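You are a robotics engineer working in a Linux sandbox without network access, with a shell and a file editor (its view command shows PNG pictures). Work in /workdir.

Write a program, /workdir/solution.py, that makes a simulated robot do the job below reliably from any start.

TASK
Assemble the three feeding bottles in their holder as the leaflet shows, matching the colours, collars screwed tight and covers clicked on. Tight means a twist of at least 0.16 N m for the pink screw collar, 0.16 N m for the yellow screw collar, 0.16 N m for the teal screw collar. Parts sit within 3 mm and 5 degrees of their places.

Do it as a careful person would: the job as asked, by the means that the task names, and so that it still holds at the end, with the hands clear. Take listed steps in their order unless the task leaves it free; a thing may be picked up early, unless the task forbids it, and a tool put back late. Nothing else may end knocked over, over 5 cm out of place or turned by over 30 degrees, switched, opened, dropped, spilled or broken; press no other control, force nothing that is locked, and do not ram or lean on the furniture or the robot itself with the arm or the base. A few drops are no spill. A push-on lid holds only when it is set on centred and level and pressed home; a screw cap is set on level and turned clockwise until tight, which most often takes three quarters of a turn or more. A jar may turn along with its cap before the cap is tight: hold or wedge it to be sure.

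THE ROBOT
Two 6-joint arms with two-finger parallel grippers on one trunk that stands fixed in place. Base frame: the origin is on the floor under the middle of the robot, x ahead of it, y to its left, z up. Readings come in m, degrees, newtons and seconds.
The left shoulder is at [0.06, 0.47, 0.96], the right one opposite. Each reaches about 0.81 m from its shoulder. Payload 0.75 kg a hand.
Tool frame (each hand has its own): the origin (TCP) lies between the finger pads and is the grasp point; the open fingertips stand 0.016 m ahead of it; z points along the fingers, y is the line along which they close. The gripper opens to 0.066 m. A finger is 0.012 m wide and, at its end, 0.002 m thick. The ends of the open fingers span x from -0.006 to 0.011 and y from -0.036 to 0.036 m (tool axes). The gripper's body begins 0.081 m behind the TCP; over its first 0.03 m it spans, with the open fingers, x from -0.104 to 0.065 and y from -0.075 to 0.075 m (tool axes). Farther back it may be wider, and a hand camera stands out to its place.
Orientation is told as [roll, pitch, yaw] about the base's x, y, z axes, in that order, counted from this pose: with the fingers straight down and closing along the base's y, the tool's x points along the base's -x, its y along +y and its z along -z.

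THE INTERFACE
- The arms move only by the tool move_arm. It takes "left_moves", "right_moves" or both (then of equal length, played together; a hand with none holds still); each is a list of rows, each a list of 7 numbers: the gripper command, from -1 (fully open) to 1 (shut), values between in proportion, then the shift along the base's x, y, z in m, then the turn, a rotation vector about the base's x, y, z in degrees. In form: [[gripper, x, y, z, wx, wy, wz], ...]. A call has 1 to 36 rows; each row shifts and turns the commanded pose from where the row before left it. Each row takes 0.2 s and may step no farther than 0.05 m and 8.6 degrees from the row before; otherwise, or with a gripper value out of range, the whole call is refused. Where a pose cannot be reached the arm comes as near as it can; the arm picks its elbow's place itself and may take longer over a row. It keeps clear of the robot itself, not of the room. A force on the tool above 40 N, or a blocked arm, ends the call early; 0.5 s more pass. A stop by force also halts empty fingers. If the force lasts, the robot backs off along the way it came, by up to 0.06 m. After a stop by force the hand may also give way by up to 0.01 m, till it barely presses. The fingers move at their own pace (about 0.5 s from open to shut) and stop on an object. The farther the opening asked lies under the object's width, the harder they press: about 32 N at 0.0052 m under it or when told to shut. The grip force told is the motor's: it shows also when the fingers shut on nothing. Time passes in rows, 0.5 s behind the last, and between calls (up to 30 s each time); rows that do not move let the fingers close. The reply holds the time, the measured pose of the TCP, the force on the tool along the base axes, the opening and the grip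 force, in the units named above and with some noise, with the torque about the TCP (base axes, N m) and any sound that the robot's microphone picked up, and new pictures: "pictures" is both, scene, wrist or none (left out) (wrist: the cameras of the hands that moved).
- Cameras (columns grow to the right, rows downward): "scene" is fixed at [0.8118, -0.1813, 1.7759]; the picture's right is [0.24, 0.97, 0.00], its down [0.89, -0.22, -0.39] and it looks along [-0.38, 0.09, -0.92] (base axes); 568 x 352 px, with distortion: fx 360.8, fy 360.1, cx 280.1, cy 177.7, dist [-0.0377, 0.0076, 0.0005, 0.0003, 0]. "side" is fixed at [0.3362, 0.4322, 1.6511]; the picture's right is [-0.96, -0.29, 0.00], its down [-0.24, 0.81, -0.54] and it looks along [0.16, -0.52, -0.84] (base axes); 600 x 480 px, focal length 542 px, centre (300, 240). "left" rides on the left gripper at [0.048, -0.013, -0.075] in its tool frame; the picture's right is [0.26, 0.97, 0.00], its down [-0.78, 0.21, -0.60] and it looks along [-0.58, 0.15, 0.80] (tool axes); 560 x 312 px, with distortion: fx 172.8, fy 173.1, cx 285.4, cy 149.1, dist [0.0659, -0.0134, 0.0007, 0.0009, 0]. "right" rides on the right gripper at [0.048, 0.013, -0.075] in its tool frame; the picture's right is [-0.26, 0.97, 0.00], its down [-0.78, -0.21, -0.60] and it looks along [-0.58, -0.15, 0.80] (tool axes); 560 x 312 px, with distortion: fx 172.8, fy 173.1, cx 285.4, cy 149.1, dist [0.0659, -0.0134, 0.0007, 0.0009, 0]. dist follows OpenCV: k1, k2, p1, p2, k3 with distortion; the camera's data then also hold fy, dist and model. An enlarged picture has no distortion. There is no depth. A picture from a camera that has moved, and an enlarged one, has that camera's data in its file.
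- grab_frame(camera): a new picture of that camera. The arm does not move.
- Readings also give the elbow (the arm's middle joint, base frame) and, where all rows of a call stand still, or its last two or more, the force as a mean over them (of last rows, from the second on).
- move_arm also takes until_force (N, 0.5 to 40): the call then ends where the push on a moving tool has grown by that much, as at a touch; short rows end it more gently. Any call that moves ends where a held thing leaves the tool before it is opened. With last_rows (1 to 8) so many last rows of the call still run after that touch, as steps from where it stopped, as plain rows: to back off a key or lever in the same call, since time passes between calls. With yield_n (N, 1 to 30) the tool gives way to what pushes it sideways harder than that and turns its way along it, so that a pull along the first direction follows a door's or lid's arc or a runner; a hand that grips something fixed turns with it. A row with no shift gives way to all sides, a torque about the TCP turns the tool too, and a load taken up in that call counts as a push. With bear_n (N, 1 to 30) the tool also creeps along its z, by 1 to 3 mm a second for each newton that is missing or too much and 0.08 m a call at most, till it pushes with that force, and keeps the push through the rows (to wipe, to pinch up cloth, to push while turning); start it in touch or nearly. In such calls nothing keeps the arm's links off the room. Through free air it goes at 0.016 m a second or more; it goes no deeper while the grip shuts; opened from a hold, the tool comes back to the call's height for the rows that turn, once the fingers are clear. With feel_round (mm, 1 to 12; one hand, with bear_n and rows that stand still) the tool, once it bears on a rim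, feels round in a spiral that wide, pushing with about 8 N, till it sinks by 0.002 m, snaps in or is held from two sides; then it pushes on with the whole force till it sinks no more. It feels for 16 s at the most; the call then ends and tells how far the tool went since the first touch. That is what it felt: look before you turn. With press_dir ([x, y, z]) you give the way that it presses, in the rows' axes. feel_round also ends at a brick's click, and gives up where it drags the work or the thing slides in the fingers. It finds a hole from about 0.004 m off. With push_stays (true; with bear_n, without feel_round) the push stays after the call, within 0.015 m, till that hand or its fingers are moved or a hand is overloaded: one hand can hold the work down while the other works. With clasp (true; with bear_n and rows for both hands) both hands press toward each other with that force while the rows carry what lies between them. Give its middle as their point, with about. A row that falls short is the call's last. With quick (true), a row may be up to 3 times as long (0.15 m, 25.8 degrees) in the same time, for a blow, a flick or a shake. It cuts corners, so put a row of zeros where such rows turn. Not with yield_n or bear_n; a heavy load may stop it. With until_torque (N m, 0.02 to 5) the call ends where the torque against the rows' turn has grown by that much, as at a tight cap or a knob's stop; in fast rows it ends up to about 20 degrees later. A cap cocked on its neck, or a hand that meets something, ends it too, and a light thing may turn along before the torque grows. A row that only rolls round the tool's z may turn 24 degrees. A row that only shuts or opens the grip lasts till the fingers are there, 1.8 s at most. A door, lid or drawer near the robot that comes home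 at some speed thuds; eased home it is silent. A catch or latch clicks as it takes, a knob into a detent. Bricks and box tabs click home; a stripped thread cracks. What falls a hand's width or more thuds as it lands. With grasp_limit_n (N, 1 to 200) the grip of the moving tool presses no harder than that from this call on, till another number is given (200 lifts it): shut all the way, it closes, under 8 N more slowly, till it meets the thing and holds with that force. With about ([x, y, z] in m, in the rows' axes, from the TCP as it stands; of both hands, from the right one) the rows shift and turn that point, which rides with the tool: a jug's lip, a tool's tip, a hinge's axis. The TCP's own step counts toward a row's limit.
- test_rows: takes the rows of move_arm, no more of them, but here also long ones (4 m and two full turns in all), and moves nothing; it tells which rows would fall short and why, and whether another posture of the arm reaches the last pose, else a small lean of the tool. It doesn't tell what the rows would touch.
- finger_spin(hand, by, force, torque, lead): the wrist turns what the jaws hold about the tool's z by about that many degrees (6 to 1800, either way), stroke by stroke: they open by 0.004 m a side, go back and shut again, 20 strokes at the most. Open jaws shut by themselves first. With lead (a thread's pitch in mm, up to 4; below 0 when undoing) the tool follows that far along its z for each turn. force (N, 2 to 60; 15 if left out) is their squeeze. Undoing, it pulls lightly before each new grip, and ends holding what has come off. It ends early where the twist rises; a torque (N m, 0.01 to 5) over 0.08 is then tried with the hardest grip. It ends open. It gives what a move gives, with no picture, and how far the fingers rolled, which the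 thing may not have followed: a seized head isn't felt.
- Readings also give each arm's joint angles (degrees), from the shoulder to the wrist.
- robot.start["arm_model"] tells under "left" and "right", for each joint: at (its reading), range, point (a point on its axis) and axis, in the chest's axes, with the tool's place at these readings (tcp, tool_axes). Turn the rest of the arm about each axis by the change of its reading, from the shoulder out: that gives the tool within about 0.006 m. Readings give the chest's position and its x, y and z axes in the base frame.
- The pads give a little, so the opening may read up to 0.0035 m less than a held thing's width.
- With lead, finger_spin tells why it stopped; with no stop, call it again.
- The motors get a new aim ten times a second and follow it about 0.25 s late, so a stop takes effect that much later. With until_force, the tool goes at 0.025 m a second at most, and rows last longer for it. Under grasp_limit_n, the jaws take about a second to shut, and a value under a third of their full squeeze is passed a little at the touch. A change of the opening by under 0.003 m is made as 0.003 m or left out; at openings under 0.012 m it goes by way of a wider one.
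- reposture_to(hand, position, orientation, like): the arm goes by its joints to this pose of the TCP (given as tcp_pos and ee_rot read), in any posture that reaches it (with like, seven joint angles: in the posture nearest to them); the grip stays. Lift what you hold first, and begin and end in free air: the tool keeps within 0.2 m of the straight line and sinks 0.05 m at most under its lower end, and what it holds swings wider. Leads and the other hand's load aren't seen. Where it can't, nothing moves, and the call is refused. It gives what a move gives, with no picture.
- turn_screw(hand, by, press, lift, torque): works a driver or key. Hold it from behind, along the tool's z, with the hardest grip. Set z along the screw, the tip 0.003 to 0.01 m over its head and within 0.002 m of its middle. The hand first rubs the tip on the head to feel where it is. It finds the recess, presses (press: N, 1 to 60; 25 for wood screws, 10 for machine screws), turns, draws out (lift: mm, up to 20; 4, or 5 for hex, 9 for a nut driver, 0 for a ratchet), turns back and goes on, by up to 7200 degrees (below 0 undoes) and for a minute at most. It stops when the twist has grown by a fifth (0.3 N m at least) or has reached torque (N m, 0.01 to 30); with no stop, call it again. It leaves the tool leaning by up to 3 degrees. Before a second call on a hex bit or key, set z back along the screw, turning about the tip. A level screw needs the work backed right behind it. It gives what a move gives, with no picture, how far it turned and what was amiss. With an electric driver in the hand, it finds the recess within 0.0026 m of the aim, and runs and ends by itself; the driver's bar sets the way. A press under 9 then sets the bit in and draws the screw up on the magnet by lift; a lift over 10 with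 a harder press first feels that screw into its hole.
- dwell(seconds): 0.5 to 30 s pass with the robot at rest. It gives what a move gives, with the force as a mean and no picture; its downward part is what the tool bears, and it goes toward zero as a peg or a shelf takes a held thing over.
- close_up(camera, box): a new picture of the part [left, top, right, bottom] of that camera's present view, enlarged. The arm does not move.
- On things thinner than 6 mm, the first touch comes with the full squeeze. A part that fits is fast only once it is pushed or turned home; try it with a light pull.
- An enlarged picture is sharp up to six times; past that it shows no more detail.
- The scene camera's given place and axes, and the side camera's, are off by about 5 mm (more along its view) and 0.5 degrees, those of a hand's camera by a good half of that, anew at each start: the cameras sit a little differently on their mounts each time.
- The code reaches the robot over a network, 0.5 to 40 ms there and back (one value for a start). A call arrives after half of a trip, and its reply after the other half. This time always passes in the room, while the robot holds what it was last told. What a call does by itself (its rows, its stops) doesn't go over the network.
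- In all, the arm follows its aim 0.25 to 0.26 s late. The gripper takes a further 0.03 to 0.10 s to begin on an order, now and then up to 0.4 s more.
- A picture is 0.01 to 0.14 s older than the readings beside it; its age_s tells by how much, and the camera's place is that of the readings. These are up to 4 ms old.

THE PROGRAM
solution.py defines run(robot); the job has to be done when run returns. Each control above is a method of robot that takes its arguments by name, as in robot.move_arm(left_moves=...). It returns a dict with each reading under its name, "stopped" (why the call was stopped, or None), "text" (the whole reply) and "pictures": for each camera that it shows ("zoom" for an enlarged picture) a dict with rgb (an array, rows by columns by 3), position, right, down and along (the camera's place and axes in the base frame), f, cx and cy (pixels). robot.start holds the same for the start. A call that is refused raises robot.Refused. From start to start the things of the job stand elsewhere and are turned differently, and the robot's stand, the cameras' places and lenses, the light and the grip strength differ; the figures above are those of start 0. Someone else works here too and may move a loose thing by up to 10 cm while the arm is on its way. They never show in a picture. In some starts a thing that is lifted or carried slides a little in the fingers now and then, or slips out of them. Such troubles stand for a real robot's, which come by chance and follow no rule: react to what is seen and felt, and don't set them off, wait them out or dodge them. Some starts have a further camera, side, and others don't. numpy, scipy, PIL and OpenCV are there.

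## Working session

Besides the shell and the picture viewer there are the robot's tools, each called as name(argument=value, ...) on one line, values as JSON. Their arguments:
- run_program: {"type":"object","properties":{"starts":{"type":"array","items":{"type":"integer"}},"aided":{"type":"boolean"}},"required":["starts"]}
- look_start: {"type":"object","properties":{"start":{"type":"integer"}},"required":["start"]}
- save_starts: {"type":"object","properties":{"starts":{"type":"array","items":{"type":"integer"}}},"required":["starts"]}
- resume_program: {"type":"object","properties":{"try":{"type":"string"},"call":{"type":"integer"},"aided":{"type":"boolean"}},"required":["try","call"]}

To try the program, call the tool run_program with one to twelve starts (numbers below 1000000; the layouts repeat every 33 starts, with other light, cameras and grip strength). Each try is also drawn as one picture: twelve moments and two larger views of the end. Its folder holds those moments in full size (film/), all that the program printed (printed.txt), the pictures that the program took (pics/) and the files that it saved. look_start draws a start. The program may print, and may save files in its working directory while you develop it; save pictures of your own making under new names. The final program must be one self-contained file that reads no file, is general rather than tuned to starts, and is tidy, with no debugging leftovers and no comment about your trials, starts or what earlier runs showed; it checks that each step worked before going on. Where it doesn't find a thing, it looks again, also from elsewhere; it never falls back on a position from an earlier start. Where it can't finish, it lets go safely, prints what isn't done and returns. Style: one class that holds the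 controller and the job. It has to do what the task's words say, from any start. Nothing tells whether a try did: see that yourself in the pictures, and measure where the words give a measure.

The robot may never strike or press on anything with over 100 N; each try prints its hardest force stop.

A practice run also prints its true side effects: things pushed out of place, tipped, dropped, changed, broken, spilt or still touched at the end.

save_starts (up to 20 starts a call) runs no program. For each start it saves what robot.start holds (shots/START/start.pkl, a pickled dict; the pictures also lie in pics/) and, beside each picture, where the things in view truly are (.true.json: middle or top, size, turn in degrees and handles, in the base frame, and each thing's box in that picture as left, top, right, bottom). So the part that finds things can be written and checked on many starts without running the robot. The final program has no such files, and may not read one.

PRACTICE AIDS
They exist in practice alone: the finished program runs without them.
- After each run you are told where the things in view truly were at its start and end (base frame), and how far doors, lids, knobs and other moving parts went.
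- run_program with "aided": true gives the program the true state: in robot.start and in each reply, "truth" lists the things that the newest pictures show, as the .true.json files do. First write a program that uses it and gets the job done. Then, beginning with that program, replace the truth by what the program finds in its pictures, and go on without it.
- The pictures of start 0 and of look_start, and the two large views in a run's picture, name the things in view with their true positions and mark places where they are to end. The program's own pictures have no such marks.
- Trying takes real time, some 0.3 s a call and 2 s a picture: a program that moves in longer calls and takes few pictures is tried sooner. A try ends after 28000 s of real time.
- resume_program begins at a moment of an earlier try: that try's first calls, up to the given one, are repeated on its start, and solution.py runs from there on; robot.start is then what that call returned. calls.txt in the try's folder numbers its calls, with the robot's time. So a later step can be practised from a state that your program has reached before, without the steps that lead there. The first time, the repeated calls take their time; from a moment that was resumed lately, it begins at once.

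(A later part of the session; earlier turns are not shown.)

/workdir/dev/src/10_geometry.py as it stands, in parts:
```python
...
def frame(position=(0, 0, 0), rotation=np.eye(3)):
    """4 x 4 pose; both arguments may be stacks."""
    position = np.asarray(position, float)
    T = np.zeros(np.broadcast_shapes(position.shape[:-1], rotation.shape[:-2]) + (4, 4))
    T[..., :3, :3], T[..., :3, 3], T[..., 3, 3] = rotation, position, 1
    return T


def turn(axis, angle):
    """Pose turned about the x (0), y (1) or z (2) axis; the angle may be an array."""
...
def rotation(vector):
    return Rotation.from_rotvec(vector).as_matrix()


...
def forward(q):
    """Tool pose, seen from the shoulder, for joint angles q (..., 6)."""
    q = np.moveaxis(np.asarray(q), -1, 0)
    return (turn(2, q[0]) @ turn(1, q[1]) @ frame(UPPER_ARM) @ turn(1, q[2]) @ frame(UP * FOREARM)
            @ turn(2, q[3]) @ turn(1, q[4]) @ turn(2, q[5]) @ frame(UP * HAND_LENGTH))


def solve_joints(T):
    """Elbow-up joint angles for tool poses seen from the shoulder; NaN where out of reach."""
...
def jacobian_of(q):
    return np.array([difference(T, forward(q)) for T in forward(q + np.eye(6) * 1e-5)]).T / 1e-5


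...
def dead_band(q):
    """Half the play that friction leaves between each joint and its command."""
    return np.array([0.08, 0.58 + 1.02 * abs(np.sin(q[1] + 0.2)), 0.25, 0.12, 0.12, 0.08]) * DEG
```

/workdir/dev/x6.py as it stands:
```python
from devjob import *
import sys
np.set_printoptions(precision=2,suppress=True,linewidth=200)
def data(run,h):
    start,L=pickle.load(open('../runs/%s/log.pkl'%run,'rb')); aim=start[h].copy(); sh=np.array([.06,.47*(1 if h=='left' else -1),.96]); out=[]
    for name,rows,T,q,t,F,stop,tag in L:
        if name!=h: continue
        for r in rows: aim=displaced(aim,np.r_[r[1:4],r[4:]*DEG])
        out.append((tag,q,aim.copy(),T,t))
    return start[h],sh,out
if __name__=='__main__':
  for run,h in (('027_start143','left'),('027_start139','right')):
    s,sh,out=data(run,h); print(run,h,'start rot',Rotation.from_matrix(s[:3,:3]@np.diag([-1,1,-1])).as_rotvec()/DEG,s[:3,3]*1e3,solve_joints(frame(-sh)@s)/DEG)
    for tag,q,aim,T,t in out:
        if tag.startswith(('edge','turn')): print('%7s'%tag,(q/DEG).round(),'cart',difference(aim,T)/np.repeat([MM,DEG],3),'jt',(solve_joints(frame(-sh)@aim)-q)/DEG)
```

```bash
cd /workdir/dev; cat src/40_vision.py | sed -n 1,330p
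```

```text
# ---------------------------------------------------------------- pictures

def picture_pose(picture):
    left, _, right = np.linalg.svd(np.c_[picture["right"], picture["down"], picture["along"]])
    return frame(picture["position"], left @ right)


def lens_of(picture):
    return Record(f=np.array([picture["f"], picture.get("fy", picture["f"])]), dist=picture.get("dist"),
                  centre=np.array([picture["cx"], picture["cy"]]) - 0.5, size=np.array(picture["rgb"].shape[1::-1]))


def make_view(picture, gain, T):
    """A picture, colour balanced, with its lens and the camera's pose."""
    rgb = cv2.GaussianBlur(picture["rgb"].astype(np.float32), (0, 0), 0.7) * np.float32(gain)
    code = tint_code(rgb)
    seen = (1 - PAINT_ODDS[code, PAINT["dark"]]) * (picture["rgb"].max(-1) > 0)
    return Record(**vars(lens_of(picture)), T=T, rgb=rgb, code=code, seen=seen.astype(np.float32), doubt=0.0)


def stitch(pictures):
    """Enlarged pictures of one fixed camera joined into one; what none of them shows is black."""
    f = pictures[0]["f"]
    corners = np.array([(corner - [p["cx"], p["cy"]]) * f / p["f"]
                        for p in pictures for corner in (np.zeros(2), lens_of(p).size)])
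    centre = -corners.min(0)
    width, height = np.ceil(np.ptp(corners, axis=0)).astype(int)
    canvas = np.zeros((height, width, 3), np.uint8)
    for p in pictures:
        scale = f / p["f"]
        shift = centre - 0.5 - scale * lens_of(p).centre
        cv2.warpAffine(p["rgb"], np.c_[np.eye(2) * scale, shift], (width, height), canvas,
                       borderMode=cv2.BORDER_TRANSPARENT)
    return dict(pictures[0], rgb=canvas, cx=centre[0], cy=centre[1])


def depth(view, points):
    return (points - view.T[:3, 3]) @ view.T[:3, 2]


def project(view, points):
    local = (points - view.T[:3, 3]) @ view.T[:3, :3]
    xy = local[..., :2] / np.maximum(local[..., 2:], 1e-3)
    if view.dist is not None:
        k1, k2, p1, p2 = view.dist[:4]
        x, y = np.moveaxis(np.clip(xy, -2, 2), -1, 0)
        r2 = np.minimum(x * x + y * y, 4)
        xy = xy * (1 + r2 * (k1 + r2 * k2))[..., None] + np.stack(
            [2 * p1 * x * y + p2 * (r2 + 2 * x * x), p1 * (r2 + 2 * y * y) + 2 * p2 * x * y], -1)
    return xy * view.f + view.centre


def in_view(view, pixels, border=2):
    return ((pixels >= border) & (pixels < view.size - 1 - border)).all(-1)


def point_at_height(view, pixels, height):
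    """Where the sight lines through pixels of an undistorted view come down to a height."""
    rays = np.concatenate([(pixels - view.centre) / view.f, np.ones_like(pixels[..., :1])], -1) @ view.T[:3, :3].T
    return view.T[:3, 3] + rays * (height - view.T[2, 3]) / np.minimum(rays[..., 2:], -1e-3)


def sample(image, pixels):
    pixels = np.float32(np.clip(pixels, -1e4, 1e4))
    return cv2.remap(image, pixels[..., 0], pixels[..., 1], cv2.INTER_LINEAR, borderMode=cv2.BORDER_REPLICATE)


def paint_map(view, paint):
    return PAINT_ODDS[view.code, paint].astype(np.float32) * view.seen


def box_corners(middle, half):
    return middle + half * (np.indices((2, 2, 2)).reshape(3, -1).T * 2 - 1)


def hide(view, points, margin=2):
    """Mark what lies within the outline of the points as telling nothing."""
    if (depth(view, points) > 0.01).all():
        outline = cv2.convexHull(np.int32(np.clip(project(view, points), -1e4, 1e4)))
        cv2.fillConvexPoly(view.seen, outline, 0)
        cv2.polylines(view.seen, [outline], True, 0, 2 * margin)


# ---------------------------------------------------------------- fitting shapes to edges
# An edge table has a row for each point on an edge: place, tangent, way out, inner paint, outer paint.

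def blocked(shape, section, points, eye):
    """Whether that section of the shape hides each point from the eye, all in the shape's frame."""
    rays = unit(eye - points)
    nearest = ((shape.middle - points) * rays).sum(1)
    chord = shape.radius ** 2 + shape.height ** 2 / 4 - norm(points + rays * nearest[:, None] - shape.middle) ** 2
    half = np.sqrt(np.maximum(chord, 0))
    enter, leave = np.maximum(nearest - half, 0.5 * MM), np.minimum(nearest + half, norm(eye - points))
    result = leave > enter
    reach = enter[result, None] + (leave - enter)[result, None] * np.linspace(0, 1, 48) ** 1.3
    result[result] = section[section_cells(shape, points[result, None] + rays[result, None] * reach[..., None])].any(1)
    return result


def shape_edges(shape, eye, spacing):
    """Edge table of the outline, creases and colour borders that the eye sees of a turned shape."""
    rows = []
    distance, bearing = np.hypot(eye[0], eye[1]), np.arctan2(eye[1], eye[0])
    paints = np.where(shape.paint == PAINT["glass"], PAINT["any"], shape.paint)

    def add(radius, height, angle, tangent, out, inner, outer):
        cos, sin, one = np.cos(angle), np.sin(angle), np.ones_like(angle)
        way = [-sin, cos, 0 * one] if tangent is None else [tangent[0] * cos, tangent[0] * sin, tangent[1] * one]
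        rows.append(np.stack([radius * cos, radius * sin, height * one, *way, out[0] * cos, out[0] * sin,
                              out[1] * one, inner * one, outer * one], 1))

    for k, (corner, end, along, normal, paint) in enumerate(
            zip(shape.start, shape.end, shape.along, shape.normal, paints)):
        radius, height = corner
        if radius > 0:
            along0, normal0, paint0 = shape.along[k - 1], shape.normal[k - 1], paints[k - 1]
            angle = bearing + np.linspace(0, 2 * np.pi, int(2 * np.pi * radius / spacing) + 6, endpoint=False)
            sight = np.c_[distance * np.cos(angle - bearing) - radius, np.full(len(angle), eye[2] - height)]
            facing0, facing = (sight @ np.c_[normal0, normal] / np.hypot(distance, eye[2] - height)).T
            convex = along0 @ normal > 0
            rim, both = convex & (facing0 * facing < 0), (facing0 > 0.12) & (facing > 0.12)
            add(radius, height, angle[rim], None, unit(normal0 + normal),
                np.where(facing0[rim] > 0, paint0, paint), PAINT["other"])
            if paint0 != paint:
                add(radius, height, angle[both], None, unit(along0 + along) * (1 if paint0 > paint else -1),
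                    max(paint0, paint), PAINT["other"])
            elif convex and along0 @ along < 0.75:
                add(radius, height, angle[both], None, unit(normal0 + normal), paint, PAINT["any"])
        count = int(norm(end - corner) / spacing + 0.5)
        if normal[0] > 0.05 and count:
            cosine = (normal[0] * radius + normal[1] * (height - eye[2])) / (normal[0] * max(distance, 1e-6))
            if abs(cosine) < 1:
                place = corner + (end - corner) * np.tile((np.arange(count) + 0.5) / count, 2)[:, None]
                add(*place.T, bearing + np.repeat([1, -1], count) * np.arccos(cosine), along, normal, paint,
                    PAINT["other"])
    edges = np.vstack(rows)
    edges = edges[~blocked(shape, shape.section, edges[:, :3] + edges[:, 6:9] * 0.5 * MM, eye)]
    if shape.main_paint == PAINT["glass"] and eye[2] > 0.3 * distance:
        add(*GLASS_FLOOR, bearing + np.arange(2, 2 * np.pi - 2, spacing / GLASS_FLOOR[0]), None, (1, 0), PAINT["any"],
            PAINT["other"])
        edges = np.vstack([edges, rows[-1][~blocked(shape, shape.opaque, rows[-1][:, :3], eye)]])
    return edges


def unblocked(edges, T, eye, others):
    """The rows of an edge table (frame T) that no other body, given as (shape, pose), hides."""
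    for shape, pose in others:
        to_shape = inverse(pose) @ T
        points = apply(to_shape, edges[:, :3] + edges[:, 6:9] * 0.5 * MM)
        edges = edges[~blocked(shape, shape.opaque, points, apply(to_shape, eye))]
    return edges


def stack_edges(members, others=(), spacing=2 * MM):
    """Edge model of shapes on one axis, given as (shape, height), that other bodies may hide."""
    def edges(T, eye):
        tables = []
        for shape, height in members:
            table = shape_edges(shape, eye - UP * height, spacing)
            table[:, 2] += height
            mates = [(mate, T @ frame(UP * level)) for mate, level in members if mate is not shape]
            tables.append(unblocked(table, T, eye, mates))
        return unblocked(np.vstack(tables), T, eye, others)
    return edges


def squeezed(model, direction, share):
    """An edge model pressed to a share of its width along a direction."""
    def edges(T, eye):
        local = direction @ T[:3, :3]
        scale = np.eye(3) + (share - 1) * np.outer(local, local)
        table = model(T, np.linalg.solve(scale, eye))
        return np.c_[table[:, :3] @ scale, table[:, 3:6] @ scale, table[:, 6:]]
    return edges


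def rectangle_edges(middle, half, inner, outer):
    tables = []
    for axis, sign in ((0, 1), (0, -1), (1, 1), (1, -1)):
        out, tangent = sign * np.eye(3)[axis], np.eye(3)[1 - axis]
        places = middle + out * half[axis] + tangent * np.arange(0.003 - half[1 - axis], half[1 - axis], 0.006)[:, None]
        tables.append(np.c_[places, np.tile(np.r_[tangent, out, PAINT[inner], PAINT[outer]], (len(places), 1))])
    return np.vstack(tables)


def board_edges(T, eye):
    """Edge model of the mat, the holder's plate and its coloured rings."""
    tables = [rectangle_edges(-0.8 * MM * UP, (0.1568, 0.347), "mat", "wood"),
              rectangle_edges(HOLDER[0] + UP * HOLDER[1], HOLDER[1], "white", "mat")]
    for colour, place in RING_PLACES.items():
        ring = shape_edges(SHAPES["ring", colour], eye - place[:3, 3], 4 * MM)
        ring[:, :3] += place[:3, 3]
        tables.append(ring[ring[:, 9] == PAINT[colour]])
    return np.vstack(tables)


def match_edges(view, edges, T, reach):
    """Search across each model edge, up to reach pixels, for the picture's edge.

    Returns the points, their pixel shifts per metre, the offsets found, their weights, and which are in sight.
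    """
    points = apply(T, edges[:, :3])
    pixels = project(view, points)
    keep = in_view(view, pixels) & (depth(view, points) > 0.01)
    edges, points, pixels = edges[keep], points[keep], pixels[keep]
    if not len(edges):
        return None
    slope = np.stack([project(view, points + step) - pixels for step in np.eye(3) * 1e-4], -1) / 1e-4
    tangent = unit(np.einsum("nij,nj->ni", slope, edges[:, 3:6] @ T[:3, :3].T))
    across = np.c_[tangent[:, 1], -tangent[:, 0]]
    outward = np.einsum("ni,nij,nj->n", across, slope, edges[:, 6:9] @ T[:3, :3].T)
    across[outward < 0] *= -1
    step = max(0.7, reach / 14)
    offsets = np.arange(-int(reach / step) - 5, int(reach / step) + 6) * step
    line = pixels[:, None] + across[:, None] * offsets[:, None]
    colours = (sample(view.rgb, line + tangent[:, None]) + sample(view.rgb, line - tangent[:, None])) / 2
    seen, code, offsets = sample(view.seen, line), tint_code(colours), offsets[4:-4]
    inner, outer = edges[:, 9:10].astype(int), edges[:, 10:11].astype(int)
    inside = PAINT_ODDS[code, inner].astype(np.float32)
    outside = np.where(outer == PAINT["other"], 1 - 0.6 * inside * (inner > 0), 0.3 + 0.7 * PAINT_ODDS[code, outer])
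    fits = np.maximum(inside[:, :-8], inside[:, 2:-6]) * np.maximum(outside[:, 8:], outside[:, 6:-2])
    fits += view.doubt * (1 - fits)
    clear = np.minimum(seen[:, :-8], np.where(outer == PAINT["any"], 1, seen[:, 8:]))
    contrast = norm(colours[:, 2:] - colours[:, :-2])
    before, here, after = contrast[:, 2:-4], contrast[:, 3:-3], contrast[:, 4:-2]
    score = here / (here + 14) * fits * clear * ((here >= before) & (here > after) & (here > 2.5))
    best = np.arange(len(edges)), np.argmax(score * np.exp(-0.7 * (offsets / reach) ** 2), 1)
    bend = np.minimum(before[best] - 2 * here[best] + after[best], -1e-6)
    found = offsets[best[1]] + step * np.clip(0.5 * (before[best] - after[best]) / bend, -0.5, 0.5)
    return (points, np.einsum("ni,nij->nj", across, slope), found, np.where(score[best] > 0.08, score[best], 0),
            clear[:, len(offsets) // 2] > 0.5)


def align(views, model, T, pivot, spread, reaches, grain=0.0):
    """Move a model from pose T until its edges fit the views.

    spread: how far T may be off (3 shifts of the pivot, 3 turns); reaches: the search widths in pixels;
    grain: the size, in metres, of the errors that the model itself has.
    """
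    start, prior = T @ frame(pivot), np.diag(np.asarray(spread, float) ** -2)
    fit = Record(T=T, support=0.0, count=0, information=prior)
    for reach in reaches:
        matches = [match_edges(view, model(fit.T, apply(inverse(fit.T), view.T[:3, 3])), fit.T, reach)
                   for view in views]
        if not any(matches):
            break
        points, slope, offset, weight, clear = map(np.concatenate, zip(*filter(None, matches)))
        pose = fit.T @ frame(pivot)
        jacobian, moved, step = np.c_[slope, np.cross(points - pose[:3, 3], slope)], difference(pose, start), np.zeros(6)
        sharp = np.maximum(0.6, grain * norm(slope))
        for share in (0.6, 0.35, 0.2, 0.15):
            scale = np.maximum(share * reach, sharp)
            trust = weight / (1 + ((offset - jacobian @ step) / scale) ** 2) ** 2 / (8 * scale ** 2)
            information = jacobian.T @ (jacobian * trust[:, None]) + prior
            step = np.linalg.solve(information, jacobian.T @ (trust * offset) - prior @ moved)
        good = (weight > 0) & clear & (np.abs(offset - jacobian @ step) < 2 * sharp)
        fit = Record(T=displaced(pose, step) @ frame(-pivot), support=good.sum() / max(clear.sum(), 20),
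                     count=int(good.sum()), information=information)
    return fit


# ---------------------------------------------------------------- finding shapes by their colours

def stencil(shape, elevation):
    """How a shape looks from that many degrees above its equator: flat points, their paints and weights.

    Points with negative weights form a halo round it, where its paint should not be.
    """
    if elevation not in shape.stencils:
        sight = np.array([np.cos(elevation * DEG), 0, np.sin(elevation * DEG)])
        axes = np.array([[0, 1, 0], [-sight[2], 0, sight[0]]])
        facets = []
        for start, end, normal, paint in zip(shape.start, shape.end, shape.normal, shape.paint):
            lower, upper, normals = (circle(*ring, 24) for ring in (start, end, normal))
            for k in np.flatnonzero((normals + np.roll(normals, 1, 0)) @ sight > 0):
                facet = np.array([lower[k - 1], lower[k], upper[k], upper[k - 1]]) - shape.middle
                facets.append(((paint != shape.main_paint, facet.mean(0) @ sight), facet @ axes.T, paint))
        image = np.zeros((141, 141), np.uint8)
        for _, facet, paint in sorted(facets, key=lambda entry: entry[0]):
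            cv2.fillConvexPoly(image, np.int32((facet / MM + 70) * 16), int(paint), shift=4)
        gap = cv2.distanceTransform(np.uint8(image == 0), cv2.DIST_L2, 3)
        pitch = 4 if shape.main_paint == PAINT["glass"] else 3
        rows, columns = np.nonzero(((gap == 0) | ((gap > 2) & (gap < 7)))[1::pitch, 1::pitch])
        rows, columns = rows * pitch + 1, columns * pitch + 1
        paints = image[rows, columns]
        weights = np.where(paints == 0, -0.6, np.where(paints == shape.main_paint, 1, 2.5)) * pitch ** 2
        shape.stencils[elevation] = (np.c_[columns - 70, rows - 70] * MM, np.where(paints, paints, shape.main_paint),
                                     weights)
    return shape.stencils[elevation]


def likeness(views, shape, T, shifts=np.zeros((1, 3))):
    """For each shift of pose T: the area (mm^2) of colour that the shape explains, and that as a share."""
    middle, axis = apply(T, shape.middle), T[:3, 2]
    total, sight_share, area = 0, 0, 0
    for view in views:
        sight = unit(view.T[:3, 3] - middle)
        flat, paints, weights = stencil(shape, 6 * int(round(np.arcsin(np.clip(sight @ axis, -1, 1)) / (6 * DEG))))
        sideways = unit(np.cross(axis, sight) + 1e-9)
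        pixels = project(view, middle + flat @ np.array([sideways, np.cross(sight, sideways)]) + shifts[:, None])
        columns, rows = np.moveaxis(np.clip(pixels + 0.5, 0, view.size - 1).astype(int), -1, 0)
        seen, body = view.seen[rows, columns] * in_view(view, pixels, 0), np.maximum(weights, 0)
        total = total + (seen * (PAINT_ODDS[view.code[rows, columns], paints] - 0.3 * (weights > 0))) @ weights
        sight_share, area = sight_share + seen @ body / body.sum(), area + seen @ body
    return total / np.maximum(sight_share, 1), total / (0.7 * np.maximum(area, 300)) * np.minimum(2 * sight_share, 1)


def band_match(views, shape, poses):
    """How well the coloured band of a bottle at each pose covers its colour in any view, at best 1.

    A band that is not seen counts little, unless the bottle is seen end on, where it cannot show.
    """
    turned = np.swapaxes(poses[:, :3, :3], 1, 2)
    points, outward = BAND[:, :3] @ turned + poses[:, None, :3, 3], unit(BAND[:, :3] * [1, 1, 0]) @ turned
    best = np.full(len(poses), np.nan)
    for view in views:
        pixels = project(view, points)
        facing = (outward * unit(view.T[:3, 3] - points)).sum(-1) > 0.2
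        unseen = np.where(facing.mean(1) < 0.23, 0.7, 0.4)
        seen = facing * in_view(view, pixels) * sample(view.seen, pixels)
        hits = (seen * PAINT_ODDS[tint_code(sample(view.rgb, pixels)), shape.paint.max()]) @ BAND[:, 3]
        count = seen @ (BAND[:, 3] > 0)
        best = np.fmax(best, np.where(count > 2, (hits + 3 * unseen) / (count + 3), np.nan))
    return np.where(np.isnan(best), unseen, best)


def grid_shifts(radius, pitch):
    line = np.arange(-round(radius / pitch), round(radius / pitch) + 1) * pitch
```

```bash
cd /workdir/dev; cat > x7.py <<'EOF'
from x6 import *
# true command = integrated command, with start orientation nominal and an unknown start shift
sets=[]
for run in ('027_start143','027_start139','027_start140'):
    for h in HANDS:
        s,sh,out=data(run,h)
        S=s[:3,:3].T@np.diag([-1.,1,-1])
        rows=[(tag,q,frame(aim[:3,3],aim[:3,:3]@S),T) for tag,q,aim,T,t in out if tag.startswith(('edge','turn')) and q[4]>20*DEG]
        sets.append((run,h,sh,rows,s))
def levers(q):
    E=(turn(2,q[0])@turn(1,q[1])@frame(UPPER_ARM)); W=E@turn(1,q[2])@frame(UP*FOREARM); T=forward(q)
    out=np.array([np.cos(q[0]),np.sin(q[0]),0])
    return E[:3,3]@out,W[:3,3]@out,T[:3,3]@out
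def model(p,q,sign):
    e,w,t=levers(q)
    J=jacobian_of(q)[2]
    d=np.zeros(6)
    d[1]=p[0]*e+p[1]*w+p[2]*t
    d[2]=p[3]*(w-e)+p[4]*(t-e)
    d[3]=p[5]*J[3]; d[4]=p[6]*J[4]
    return d*DEG+sign*dead_band(q)*np.array([p[7],p[8],p[9],p[10],p[11],p[12]])
def res(x,show=False):
    r=[]
    for k,(run,h,sh,rows,s) in enumerate(sets):
        for tag,q,aim,T in rows:
            if not tag.startswith('edge'): continue
            sign=int(tag[4:]); A=frame(x[13+3*k:16+3*k]*MM)@aim
            e=(solve_joints(frame(-sh)@A)-q-model(x,q,sign))/DEG
            r.append(e*[1,1,1,np.sin(q[4]),1,np.sin(q[4])])
            if show: print(run[-3:],h[0],'%7s'%tag,(q/DEG).round(),'jt',(solve_joints(frame(-sh)@A)-q)/DEG,'res',r[-1])
    return np.r_[np.concatenate(r),x[:7]*.03]
x0=np.r_[np.zeros(7),np.ones(6),np.zeros(3*len(sets))]
f=least_squares(res,x0); print(f.x[:13]); print(f.x[13:].reshape(-1,3)); print(np.sqrt(np.mean(f.fun**2)))
for run,h,sh,rows,s in sets: print(run,h,Rotation.from_matrix(s[:3,:3]@np.diag([-1,1,-1])).as_rotvec()/DEG,s[:3,3]*1e3)
res(f.x,True)
EOF
python x7.py | head -60
```

```text
[-0.94 -2.28 -0.45 -0.52 -0.08 -0.6   0.1   1.51  0.95  1.5   1.08  1.61  1.33]
[[ 0.43  2.89  4.77]
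 [ 0.63 -3.72  9.7 ]
 [ 1.9   2.68  6.86]
 [ 4.46 -2.29 10.31]
 [ 1.51  2.9  10.5 ]
 [ 0.25 -0.73  4.79]]
0.330505658455389
027_start143 left [ 0.4  0.3 -0. ] [ 299.9  189.8 1095.6]
027_start143 right [-0.6  0.5  0.1] [ 343.4  -86.6 1021.9]
027_start139 left [ 0.5  0.5 -0.1] [387.  158.5 967.5]
027_start139 right [ 1.4   1.5  -0.12] [ 330.5 -711.5  992.2]
027_start140 left [ 0.7  0.4 -0.1] [ 350.2   53.  1002.2]
027_start140 right [-0.5  0.3  0. ] [ 355.4 -221.4  999.5]
143 l   edge1 [-43.  -6. 114.  -0.  61.   0.] jt [0.44 0.25 0.21 0.6  0.48 0.18] res [0.32 0.51 0.01 0.41 0.29 0.06]
143 l  edge-1 [-43.  -5. 114.   0.  62.   0.] jt [ 0.14 -1.95 -0.16  0.3  -0.35 -0.25] res [ 0.27 -0.36  0.39  0.38 -0.16 -0.13]
143 l   edge1 [-43.  17.  91.   0.  52.  -1.] jt [ 0.65 -0.32  0.39  0.36  0.39  0.33] res [0.52 0.01 0.19 0.18 0.2  0.17]
143 l  edge-1 [-43.  17.  90.   1.  53.  -1.] jt [ 0.11 -2.19 -0.39  0.2  -0.23 -0.15] res [ 0.24  0.18  0.16  0.27 -0.03 -0.04]
143 l   edge1 [-43.  28.  77.  -0.  39.   0.] jt [ 0.13 -0.3   0.57  0.68  0.02 -0.46] res [ 0.01  0.08  0.38  0.35 -0.16 -0.36]
143 l  edge-1 [-43.  29.  77.   1.  40.  -0.] jt [ 0.09 -2.62 -0.92  0.    0.14 -0.18] res [ 0.21  0.13 -0.36  0.08  0.34 -0.04]
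143 l   edge1 [-43.  39.  66.  -1.  25.   1.] jt [ 0.18  0.04 -0.93  0.97  0.96 -0.92] res [ 0.06  0.46 -1.12  0.36  0.78 -0.43]
143 l  edge-1 [-43.  40.  63.  -0.  26.   0.] jt [-0.07 -3.16 -0.46  0.86  0.18 -1.13] res [ 0.05 -0.1   0.1   0.44  0.39 -0.45]
143 l   edge1 [-43.  41.  55.   0.  80.  -0.] jt [ 0.31 -0.67  0.5   0.42 -0.08  0.26] res [ 0.19 -0.29  0.3   0.29 -0.27  0.16]
143 l  edge-1 [-43.  42.  52.   0.  81.  -0.] jt [-0.05 -3.19  0.09  0.38 -0.28 -0.18] res [ 0.07 -0.12  0.65  0.5  -0.08 -0.07]
143 r   edge1 [ 43.  -5. 113.  -0.  61.   0.] jt [ 0.02 -0.78  0.88 -0.37  0.36  0.37] res [-0.11 -0.52  0.68 -0.44  0.17  0.23]
143 r  edge-1 [ 43.  -5. 115.   0.  61.   0.] jt [-0.43 -2.12 -0.44 -0.78 -0.01  0.18] res [-0.31 -0.55  0.11 -0.56  0.19  0.25]
143 r   edge1 [43. 17. 91. -0. 52.  0.] jt [-0.06 -0.36  0.48 -0.45  0.02  0.2 ] res [-0.19 -0.04  0.29 -0.46 -0.16  0.08]
143 r  edge-1 [43. 18. 90.  0. 53. -1.] jt [-0.17 -2.64 -0.33 -0.61 -0.46  0.34] res [-0.05 -0.26  0.22 -0.38 -0.26  0.36]
143 r   edge1 [43. 28. 76. -0. 40.  0.] jt [-0.21 -0.45  0.6  -0.02 -0.04 -0.04] res [-0.33 -0.07  0.41 -0.1  -0.22 -0.09]
143 r  edge-1 [43. 29. 77.  0. 40. -0.] jt [-0.35 -2.5  -0.76 -0.58 -0.23  0.28] res [-0.23  0.24 -0.21 -0.29 -0.03  0.25]
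143 r   edge1 [43. 39. 65.  0. 25.  0.] jt [-0.22 -1.11  1.32 -0.07 -0.21 -0.  ] res [-0.34 -0.68  1.13 -0.08 -0.39 -0.05]
143 r  edge-1 [43. 39. 64.  1. 26. -1.] jt [-0.4  -3.02 -0.28 -0.81 -0.51  0.55] res [-0.28  0.02  0.28 -0.3  -0.3   0.29]
143 r   edge1 [43. 41. 54. -0. 80.  0.] jt [-0.11  0.14 -0.41 -0.17 -0.03 -0.03] res [-0.23  0.53 -0.6  -0.3  -0.22 -0.14]
143 r  edge-1 [43. 42. 52.  0. 81.  0.] jt [-0.53 -2.05 -1.73 -0.46  0.44 -0.2 ] res [-0.41  1.01 -1.18 -0.33  0.63 -0.09]
139 l   edge1 [-43.  -6. 114.  -0.  61.  -0.] jt [ 0.46  0.15  0.38  0.48 -0.03  0.25] res [ 0.33  0.4   0.18  0.3  -0.22  0.13]
139 l  edge-1 [-43.  -5. 114.   0.  61.  -0.] jt [ 0.23 -1.91 -0.    0.23 -0.41 -0.21] res [ 0.35 -0.33  0.54  0.31 -0.21 -0.09]
139 l   edge1 [-43.  17.  91.  -0.  52.   0.] jt [ 0.26 -0.01  0.08  0.76  0.43 -0.28] res [ 0.14  0.32 -0.12  0.5   0.25 -0.31]
139 l  edge-1 [-43.  18.  91.   1.  52.  -0.] jt [ 0.03 -2.47 -0.66  0.23  0.05 -0.23] res [ 0.16 -0.09 -0.11  0.29  0.25 -0.1 ]
139 l   edge1 [-43.  28.  77.  -1.  40.   1.] jt [ 0.32 -0.39  0.47  0.75  0.05 -0.31] res [ 0.2  -0.    0.28  0.4  -0.13 -0.26]
139 l  edge-1 [-43.  29.  77.   0.  39.  -0.] jt [ 0.18 -2.6  -0.86  0.24  0.22 -0.33] res [ 0.3   0.14 -0.31  0.23  0.42 -0.14]
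139 l   edge1 [-43.  38.  67.  -0.  25.   0.] jt [ 0.27 -0.21  0.09  0.82  0.25 -0.46] res [ 0.15  0.21 -0.1   0.29  0.07 -0.23]
139 l  edge-1 [-43.  40.  64.   0.  26.   0.] jt [ 0.05 -3.25 -0.2   0.63 -0.01 -1.12] res [ 0.17 -0.19  0.37  0.33  0.2  -0.44]
139 l   edge1 [-43.  41.  55.  -0.  80.   0.] jt [ 0.27 -0.43 -0.04  0.5   0.68  0.12] res [ 0.15 -0.04 -0.23  0.36  0.49  0.01]
139 l  edge-1 [-43.  42.  51.   0.  81.  -0.] jt [ 0.19 -2.99 -0.03  0.14 -0.11  0.08] res [0.31 0.08 0.53 0.27 0.09 0.19]
139 r   edge1 [ 43.  -6. 114.  -0.  61.   0.] jt [-0.27 -0.24 -0.44 -0.45  0.14  0.  ] res [-0.39  0.01 -0.64 -0.51 -0.05 -0.09]
139 r  edge-1 [ 43.  -5. 115.  -0.  61.   0.] jt [-0.33 -2.25 -1.22 -0.67 -0.38 -0.2 ] res [-0.21 -0.67 -0.68 -0.48 -0.19 -0.08]
139 r   edge1 [43. 16. 91. -0. 52.  0.] jt [-0.14 -0.37 -0.31 -0.44 -0.05 -0.09] res [-0.26 -0.04 -0.51 -0.45 -0.24 -0.15]
139 r  edge-1 [43. 18. 90.  0. 53. -0.] jt [-0.26 -2.78 -1.1  -0.81 -0.62  0.17] res [-0.14 -0.39 -0.55 -0.55 -0.42  0.22]
139 r   edge1 [43. 28. 78. -0. 39.  0.] jt [-0.21 -0.32 -0.56 -0.73  0.17  0.56] res [-0.33  0.06 -0.75 -0.53 -0.01  0.28]
139 r  edge-1 [43. 29. 76. -0. 40.  0.] jt [-0.3  -3.02 -0.88 -0.8  -0.68  0.07] res [-0.18 -0.26 -0.32 -0.43 -0.48  0.11]
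139 r   edge1 [43. 39. 66. -1. 24.  1.] jt [-0.07 -0.66  0.1  -0.71 -0.29  0.71] res [-0.19 -0.24 -0.09 -0.35 -0.46  0.25]
139 r  edge-1 [43. 40. 64.  1. 26. -1.] jt [-0.32 -3.   -1.29 -1.27 -0.65  0.49] res [-0.2   0.05 -0.73 -0.51 -0.44  0.26]
139 r   edge1 [43. 41. 54. -0. 80.  0.] jt [ 0.13 -1.06  0.35 -0.64 -0.16  0.07] res [ 0.01 -0.67  0.15 -0.76 -0.35 -0.04]
139 r  edge-1 [43. 42. 53.  0. 81.  0.] jt [-0.36 -3.54 -0.49 -0.69 -0.9  -0.41] res [-0.24 -0.48  0.07 -0.56 -0.71 -0.3 ]
140 l   edge1 [-43.  -6. 114.  -0.  61.   0.] jt [ 0.35  0.14 -0.01  0.47 -0.08  0.24] res [ 0.23  0.39 -0.21  0.29 -0.27  0.11]
140 l  edge-1 [-43.  -5. 114.   0.  62.  -0.] jt [-0.06 -1.66 -0.57  0.37 -0.12 -0.66] res [ 0.07 -0.08 -0.03  0.44  0.08 -0.49]
140 l   edge1 [-43.  17.  91.   0.  52.  -0.] jt [ 0.33 -0.55  0.64  0.51  0.28  0.03] res [ 0.21 -0.22  0.44  0.3   0.09 -0.06]
140 l  edge-1 [-43.  17.  91.  -0.  52.   0.] jt [ 0.34 -2.45 -0.61  0.11  0.24  0.26] res [ 0.46 -0.09 -0.06  0.19  0.44  0.29]
140 l   edge1 [-43.  29.  77.  -0.  40.   0.] jt [ 0.19 -0.06  0.22  0.77 -0.08 -0.56] res [ 0.06  0.33  0.02  0.41 -0.26 -0.42]
140 l  edge-1 [-43.  29.  76.   0.  40.  -0.] jt [ 0.09 -2.43 -0.27  0.36 -0.3  -0.62] res [ 0.21  0.33  0.29  0.32 -0.1  -0.33]
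```

```bash
cd /workdir/dev; cat > x8.py <<'EOF'
from x6 import *
sets=[]
for run in ('027_start143','027_start139','027_start140'):
    for h in HANDS:
        s,sh,out=data(run,h)
        rows=[(tag,q,aim,T) for tag,q,aim,T,t in out if tag.startswith(('edge','turn')) and q[4]>20*DEG]
        sets.append((run,h,sh,rows,s))
def levers(q):
    E=(turn(2,q[0])@turn(1,q[1])@frame(UPPER_ARM)); W=E@turn(1,q[2])@frame(UP*FOREARM); T=forward(q)
    out=np.array([np.cos(q[0]),np.sin(q[0]),0])
    return E[:3,3]@out,W[:3,3]@out,T[:3,3]@out
def model(p,q,sign):
    e,w,t=levers(q)
    J=jacobian_of(q)[2]
    d=np.zeros(6)
    d[1]=p[0]*e+p[1]*w+p[2]*t
    d[2]=p[3]*(w-e)+p[4]*(t-e)
    d[3]=p[5]*J[3]; d[4]=p[6]*J[4]
    return d*DEG+sign*dead_band(q)*np.array([p[7],p[8],p[9],p[10],p[11],p[12]])
def res(x,show=False):
    r=[]
    for k,(run,h,sh,rows,s) in enumerate(sets):
        o=x[13+6*k:19+6*k]
        for tag,q,aim,T in rows:
            sign=int(tag[4:] or 0); A=frame(aim[:3,3]+o[:3]*MM,aim[:3,:3]@rotation(o[3:]*DEG))
            jt=solve_joints(frame(-sh)@A)-q
            e=(jt-model(x,q,sign))/DEG
            r.append(e*[2,1 if sign else .2,1 if sign else .2,np.sin(q[4]),1,np.sin(q[4])])
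            if show and k in (0,3): print(run[-3:],h[0],'%7s'%tag,(q/DEG).round(),'jt',jt/DEG,'res',r[-1])
    return np.r_[np.concatenate(r),x[:7]*.03]
x0=np.r_[np.zeros(7),np.ones(6),np.zeros(6*len(sets))]
f=least_squares(res,x0); print(f.x[:13]); print(f.x[13:].reshape(-1,6)); print(np.sqrt(np.mean(f.fun**2)))
for run,h,sh,rows,s in sets: print(run,h,Rotation.from_matrix(s[:3,:3].T@np.diag([-1,1,-1])).as_rotvec()/DEG,s[:3,3]*1e3)
res(f.x,True)
EOF
python x8.py | head -60
```

```text
[-2.19 -0.26 -1.55  0.41 -0.1  -3.04 -1.21  1.51  0.97  1.41  1.09  1.64  1.32]
[[-1.88  1.4   3.    0.82 -0.09  0.09]
 [-2.44 -2.43  6.86 -0.95 -0.03 -0.1 ]
 [-0.58  0.67  5.77  0.95 -0.37 -0.05]
 [-0.97 -1.87  1.92  0.76 -0.04  0.03]
 [-1.4   1.09  8.63  1.19 -0.13 -0.04]
 [-0.84 -0.43  3.27 -0.53 -0.11 -0.26]]
0.25970071191759453
027_start143 left [ 0.4 -0.3 -0. ] [ 299.9  189.8 1095.6]
027_start143 right [-0.6 -0.5  0.1] [ 343.4  -86.6 1021.9]
027_start139 left [ 0.5 -0.5 -0.1] [387.  158.5 967.5]
027_start139 right [ 1.4  -1.5  -0.12] [ 330.5 -711.5  992.2]
027_start140 left [ 0.7 -0.4 -0.1] [ 350.2   53.  1002.2]
027_start140 right [-0.5 -0.3  0. ] [ 355.4 -221.4  999.5]
143 l   edge1 [-43.  -6. 114.  -0.  61.   0.] jt [0.22 0.36 0.43 0.16 0.37 0.26] res [ 0.21  0.39 -0.01  0.03  0.13  0.13]
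143 l  edge-1 [-43.  -5. 114.   0.  62.   0.] jt [-0.08 -1.85  0.06 -0.13 -0.46 -0.17] res [ 0.09 -0.47  0.33 -0.   -0.3  -0.06]
143 l   edge1 [-43.  17.  91.   0.  52.  -1.] jt [ 0.48 -0.23  0.56 -0.1   0.33  0.54] res [ 0.73 -0.06  0.12 -0.18  0.05  0.35]
143 l  edge-1 [-43.  17.  90.   1.  53.  -1.] jt [-0.05 -2.12 -0.2  -0.25 -0.29  0.06] res [ 0.15  0.13  0.06 -0.09 -0.17  0.13]
143 l    turn [-50.  23.  83.  20.  66. -63.] jt [ 0.06 -0.08 -0.38 -0.52  0.04  0.08] res [ 0.12  0.24 -0.09 -0.31  0.01  0.07]
143 l    turn [-36.  24.  81. -20.  68.  62.] jt [-0.01  0.09 -0.62  0.39  0.24  0.01] res [-0.02  0.27 -0.14  0.19  0.21  0.01]
143 l    turn [-43.  18.  90.   1.  53.  -0.] jt [-0.3  -2.08 -0.1   0.34  0.27 -0.64] res [-0.6  -0.17 -0.04  0.28  0.19 -0.51]
143 l   edge1 [-43.  28.  77.  -0.  39.   0.] jt [-0.01 -0.24  0.74  0.14  0.   -0.08] res [-0.26  0.04  0.3   0.01 -0.34 -0.11]
143 l  edge-1 [-43.  29.  77.   1.  40.  -0.] jt [-0.06 -2.59 -0.72 -0.52  0.11  0.19] res [ 0.12  0.11 -0.44 -0.24  0.17  0.19]
143 l    turn [-53.  40.  58.  34.  67. -69.] jt [-0.05 -0.35 -0.32 -0.25  0.16 -0.05] res [-0.11  0.25 -0.08  0.06  0.11 -0.05]
143 l    turn [-33.  41.  55. -33.  70.  66.] jt [ 0.04 -0.17 -0.69  0.11  0.43  0.1 ] res [ 0.09  0.28 -0.16 -0.19  0.39  0.09]
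143 l    turn [-43.  29.  76.   2.  41.  -0.] jt [-0.22 -2.74  0.1   0.47  0.39 -0.46] res [-0.44 -0.25  0.    0.32  0.25 -0.3 ]
143 l   edge1 [-43.  39.  66.  -1.  25.   1.] jt [ 0.05  0.06 -0.73  0.25  0.95 -0.26] res [-0.14  0.43 -1.16  0.05  0.56 -0.15]
143 l  edge-1 [-43.  40.  63.  -0.  26.   0.] jt [-0.2  -3.17 -0.21  0.16  0.14 -0.49] res [-0.16 -0.11  0.06  0.13  0.15 -0.17]
143 l   edge1 [-43.  41.  55.   0.  80.  -0.] jt [ 0.18 -0.62  0.72  0.01 -0.15  0.3 ] res [ 0.12 -0.44  0.28 -0.12 -0.37  0.19]
143 l  edge-1 [-43.  42.  52.   0.  81.  -0.] jt [-0.18 -3.17  0.38 -0.03 -0.38 -0.16] res [-0.12 -0.26  0.63  0.1  -0.2  -0.05]
139 r   edge1 [ 43.  -6. 114.  -0.  61.   0.] jt [0.05 0.43 0.3  0.2  0.18 0.15] res [-0.14  0.47 -0.14  0.06 -0.06  0.04]
139 r  edge-1 [ 43.  -5. 115.  -0.  61.   0.] jt [-0.   -1.6  -0.47 -0.03 -0.33 -0.03] res [ 0.24 -0.22 -0.2   0.08 -0.17  0.06]
139 r   edge1 [43. 16. 91. -0. 52.  0.] jt [ 0.1   0.19  0.17  0.27  0.37 -0.16] res [-0.05  0.36 -0.27  0.11  0.09 -0.21]
139 r  edge-1 [43. 18. 90.  0. 53. -0.] jt [-0.02 -2.28 -0.57 -0.14 -0.19  0.13] res [ 0.2  -0.02 -0.3  -0.01 -0.07  0.19]
139 r    turn [ 36.  23.  82.  20.  66. -63.] jt [ 0.05 -0.12 -0.37 -0.29 -0.02  0.05] res [ 0.11  0.23 -0.09 -0.09 -0.05  0.05]
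139 r    turn [ 50.  24.  81. -20.  68.  62.] jt [ 0.02  0.09 -0.81  0.33  0.51  0.11] res [ 0.05  0.27 -0.18  0.13  0.49  0.1 ]
139 r    turn [43. 18. 89.  1. 54. -0.] jt [-0.15 -2.14  0.21  0.25 -0.03 -0.29] res [-0.31 -0.19  0.03  0.21 -0.11 -0.23]
139 r   edge1 [43. 28. 78. -0. 39.  0.] jt [-0.    0.06 -0.12  0.11  0.81  0.23] res [-0.25  0.34 -0.56 -0.02  0.47  0.07]
139 r  edge-1 [43. 29. 76. -0. 40.  0.] jt [-0.09 -2.74 -0.33 -0.   -0.06 -0.23] res [ 0.06 -0.04 -0.06  0.08 -0.   -0.08]
139 r    turn [ 33.  40.  57.  34.  68. -68.] jt [ 0.05 -0.73  0.16 -0.2  -0.21 -0.31] res [ 0.1   0.17  0.02  0.1  -0.25 -0.29]
139 r    turn [ 53.  41.  55. -33.  71.  66.] jt [-0.03 -0.3  -0.4   0.13  0.23  0.37] res [-0.07  0.26 -0.1  -0.18  0.19  0.35]
139 r    turn [42. 29. 76.  2. 41. -1.] jt [-0.13 -2.6   0.12  0.22  0.46 -0.29] res [-0.27 -0.22  0.01  0.15  0.32 -0.19]
139 r   edge1 [43. 39. 66. -1. 24.  1.] jt [ 0.12 -0.5   0.7   0.53  0.41 -0.15] res [ 0.01 -0.12  0.27  0.16  0.02 -0.1 ]
139 r  edge-1 [43. 40. 64.  1. 26. -1.] jt [-0.13 -2.98 -0.49 -0.21  0.   -0.21] res [-0.01  0.07 -0.22 -0.03  0.01 -0.05]
139 r   edge1 [43. 41. 54. -0. 80.  0.] jt [ 0.32 -0.49  0.85 -0.    0.23  0.29] res [ 0.39 -0.3   0.4  -0.13  0.01  0.18]
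139 r  edge-1 [43. 42. 53.  0. 81.  0.] jt [-0.17 -3.11  0.22 -0.08 -0.57 -0.19] res [-0.1  -0.22  0.48  0.05 -0.39 -0.08]
```

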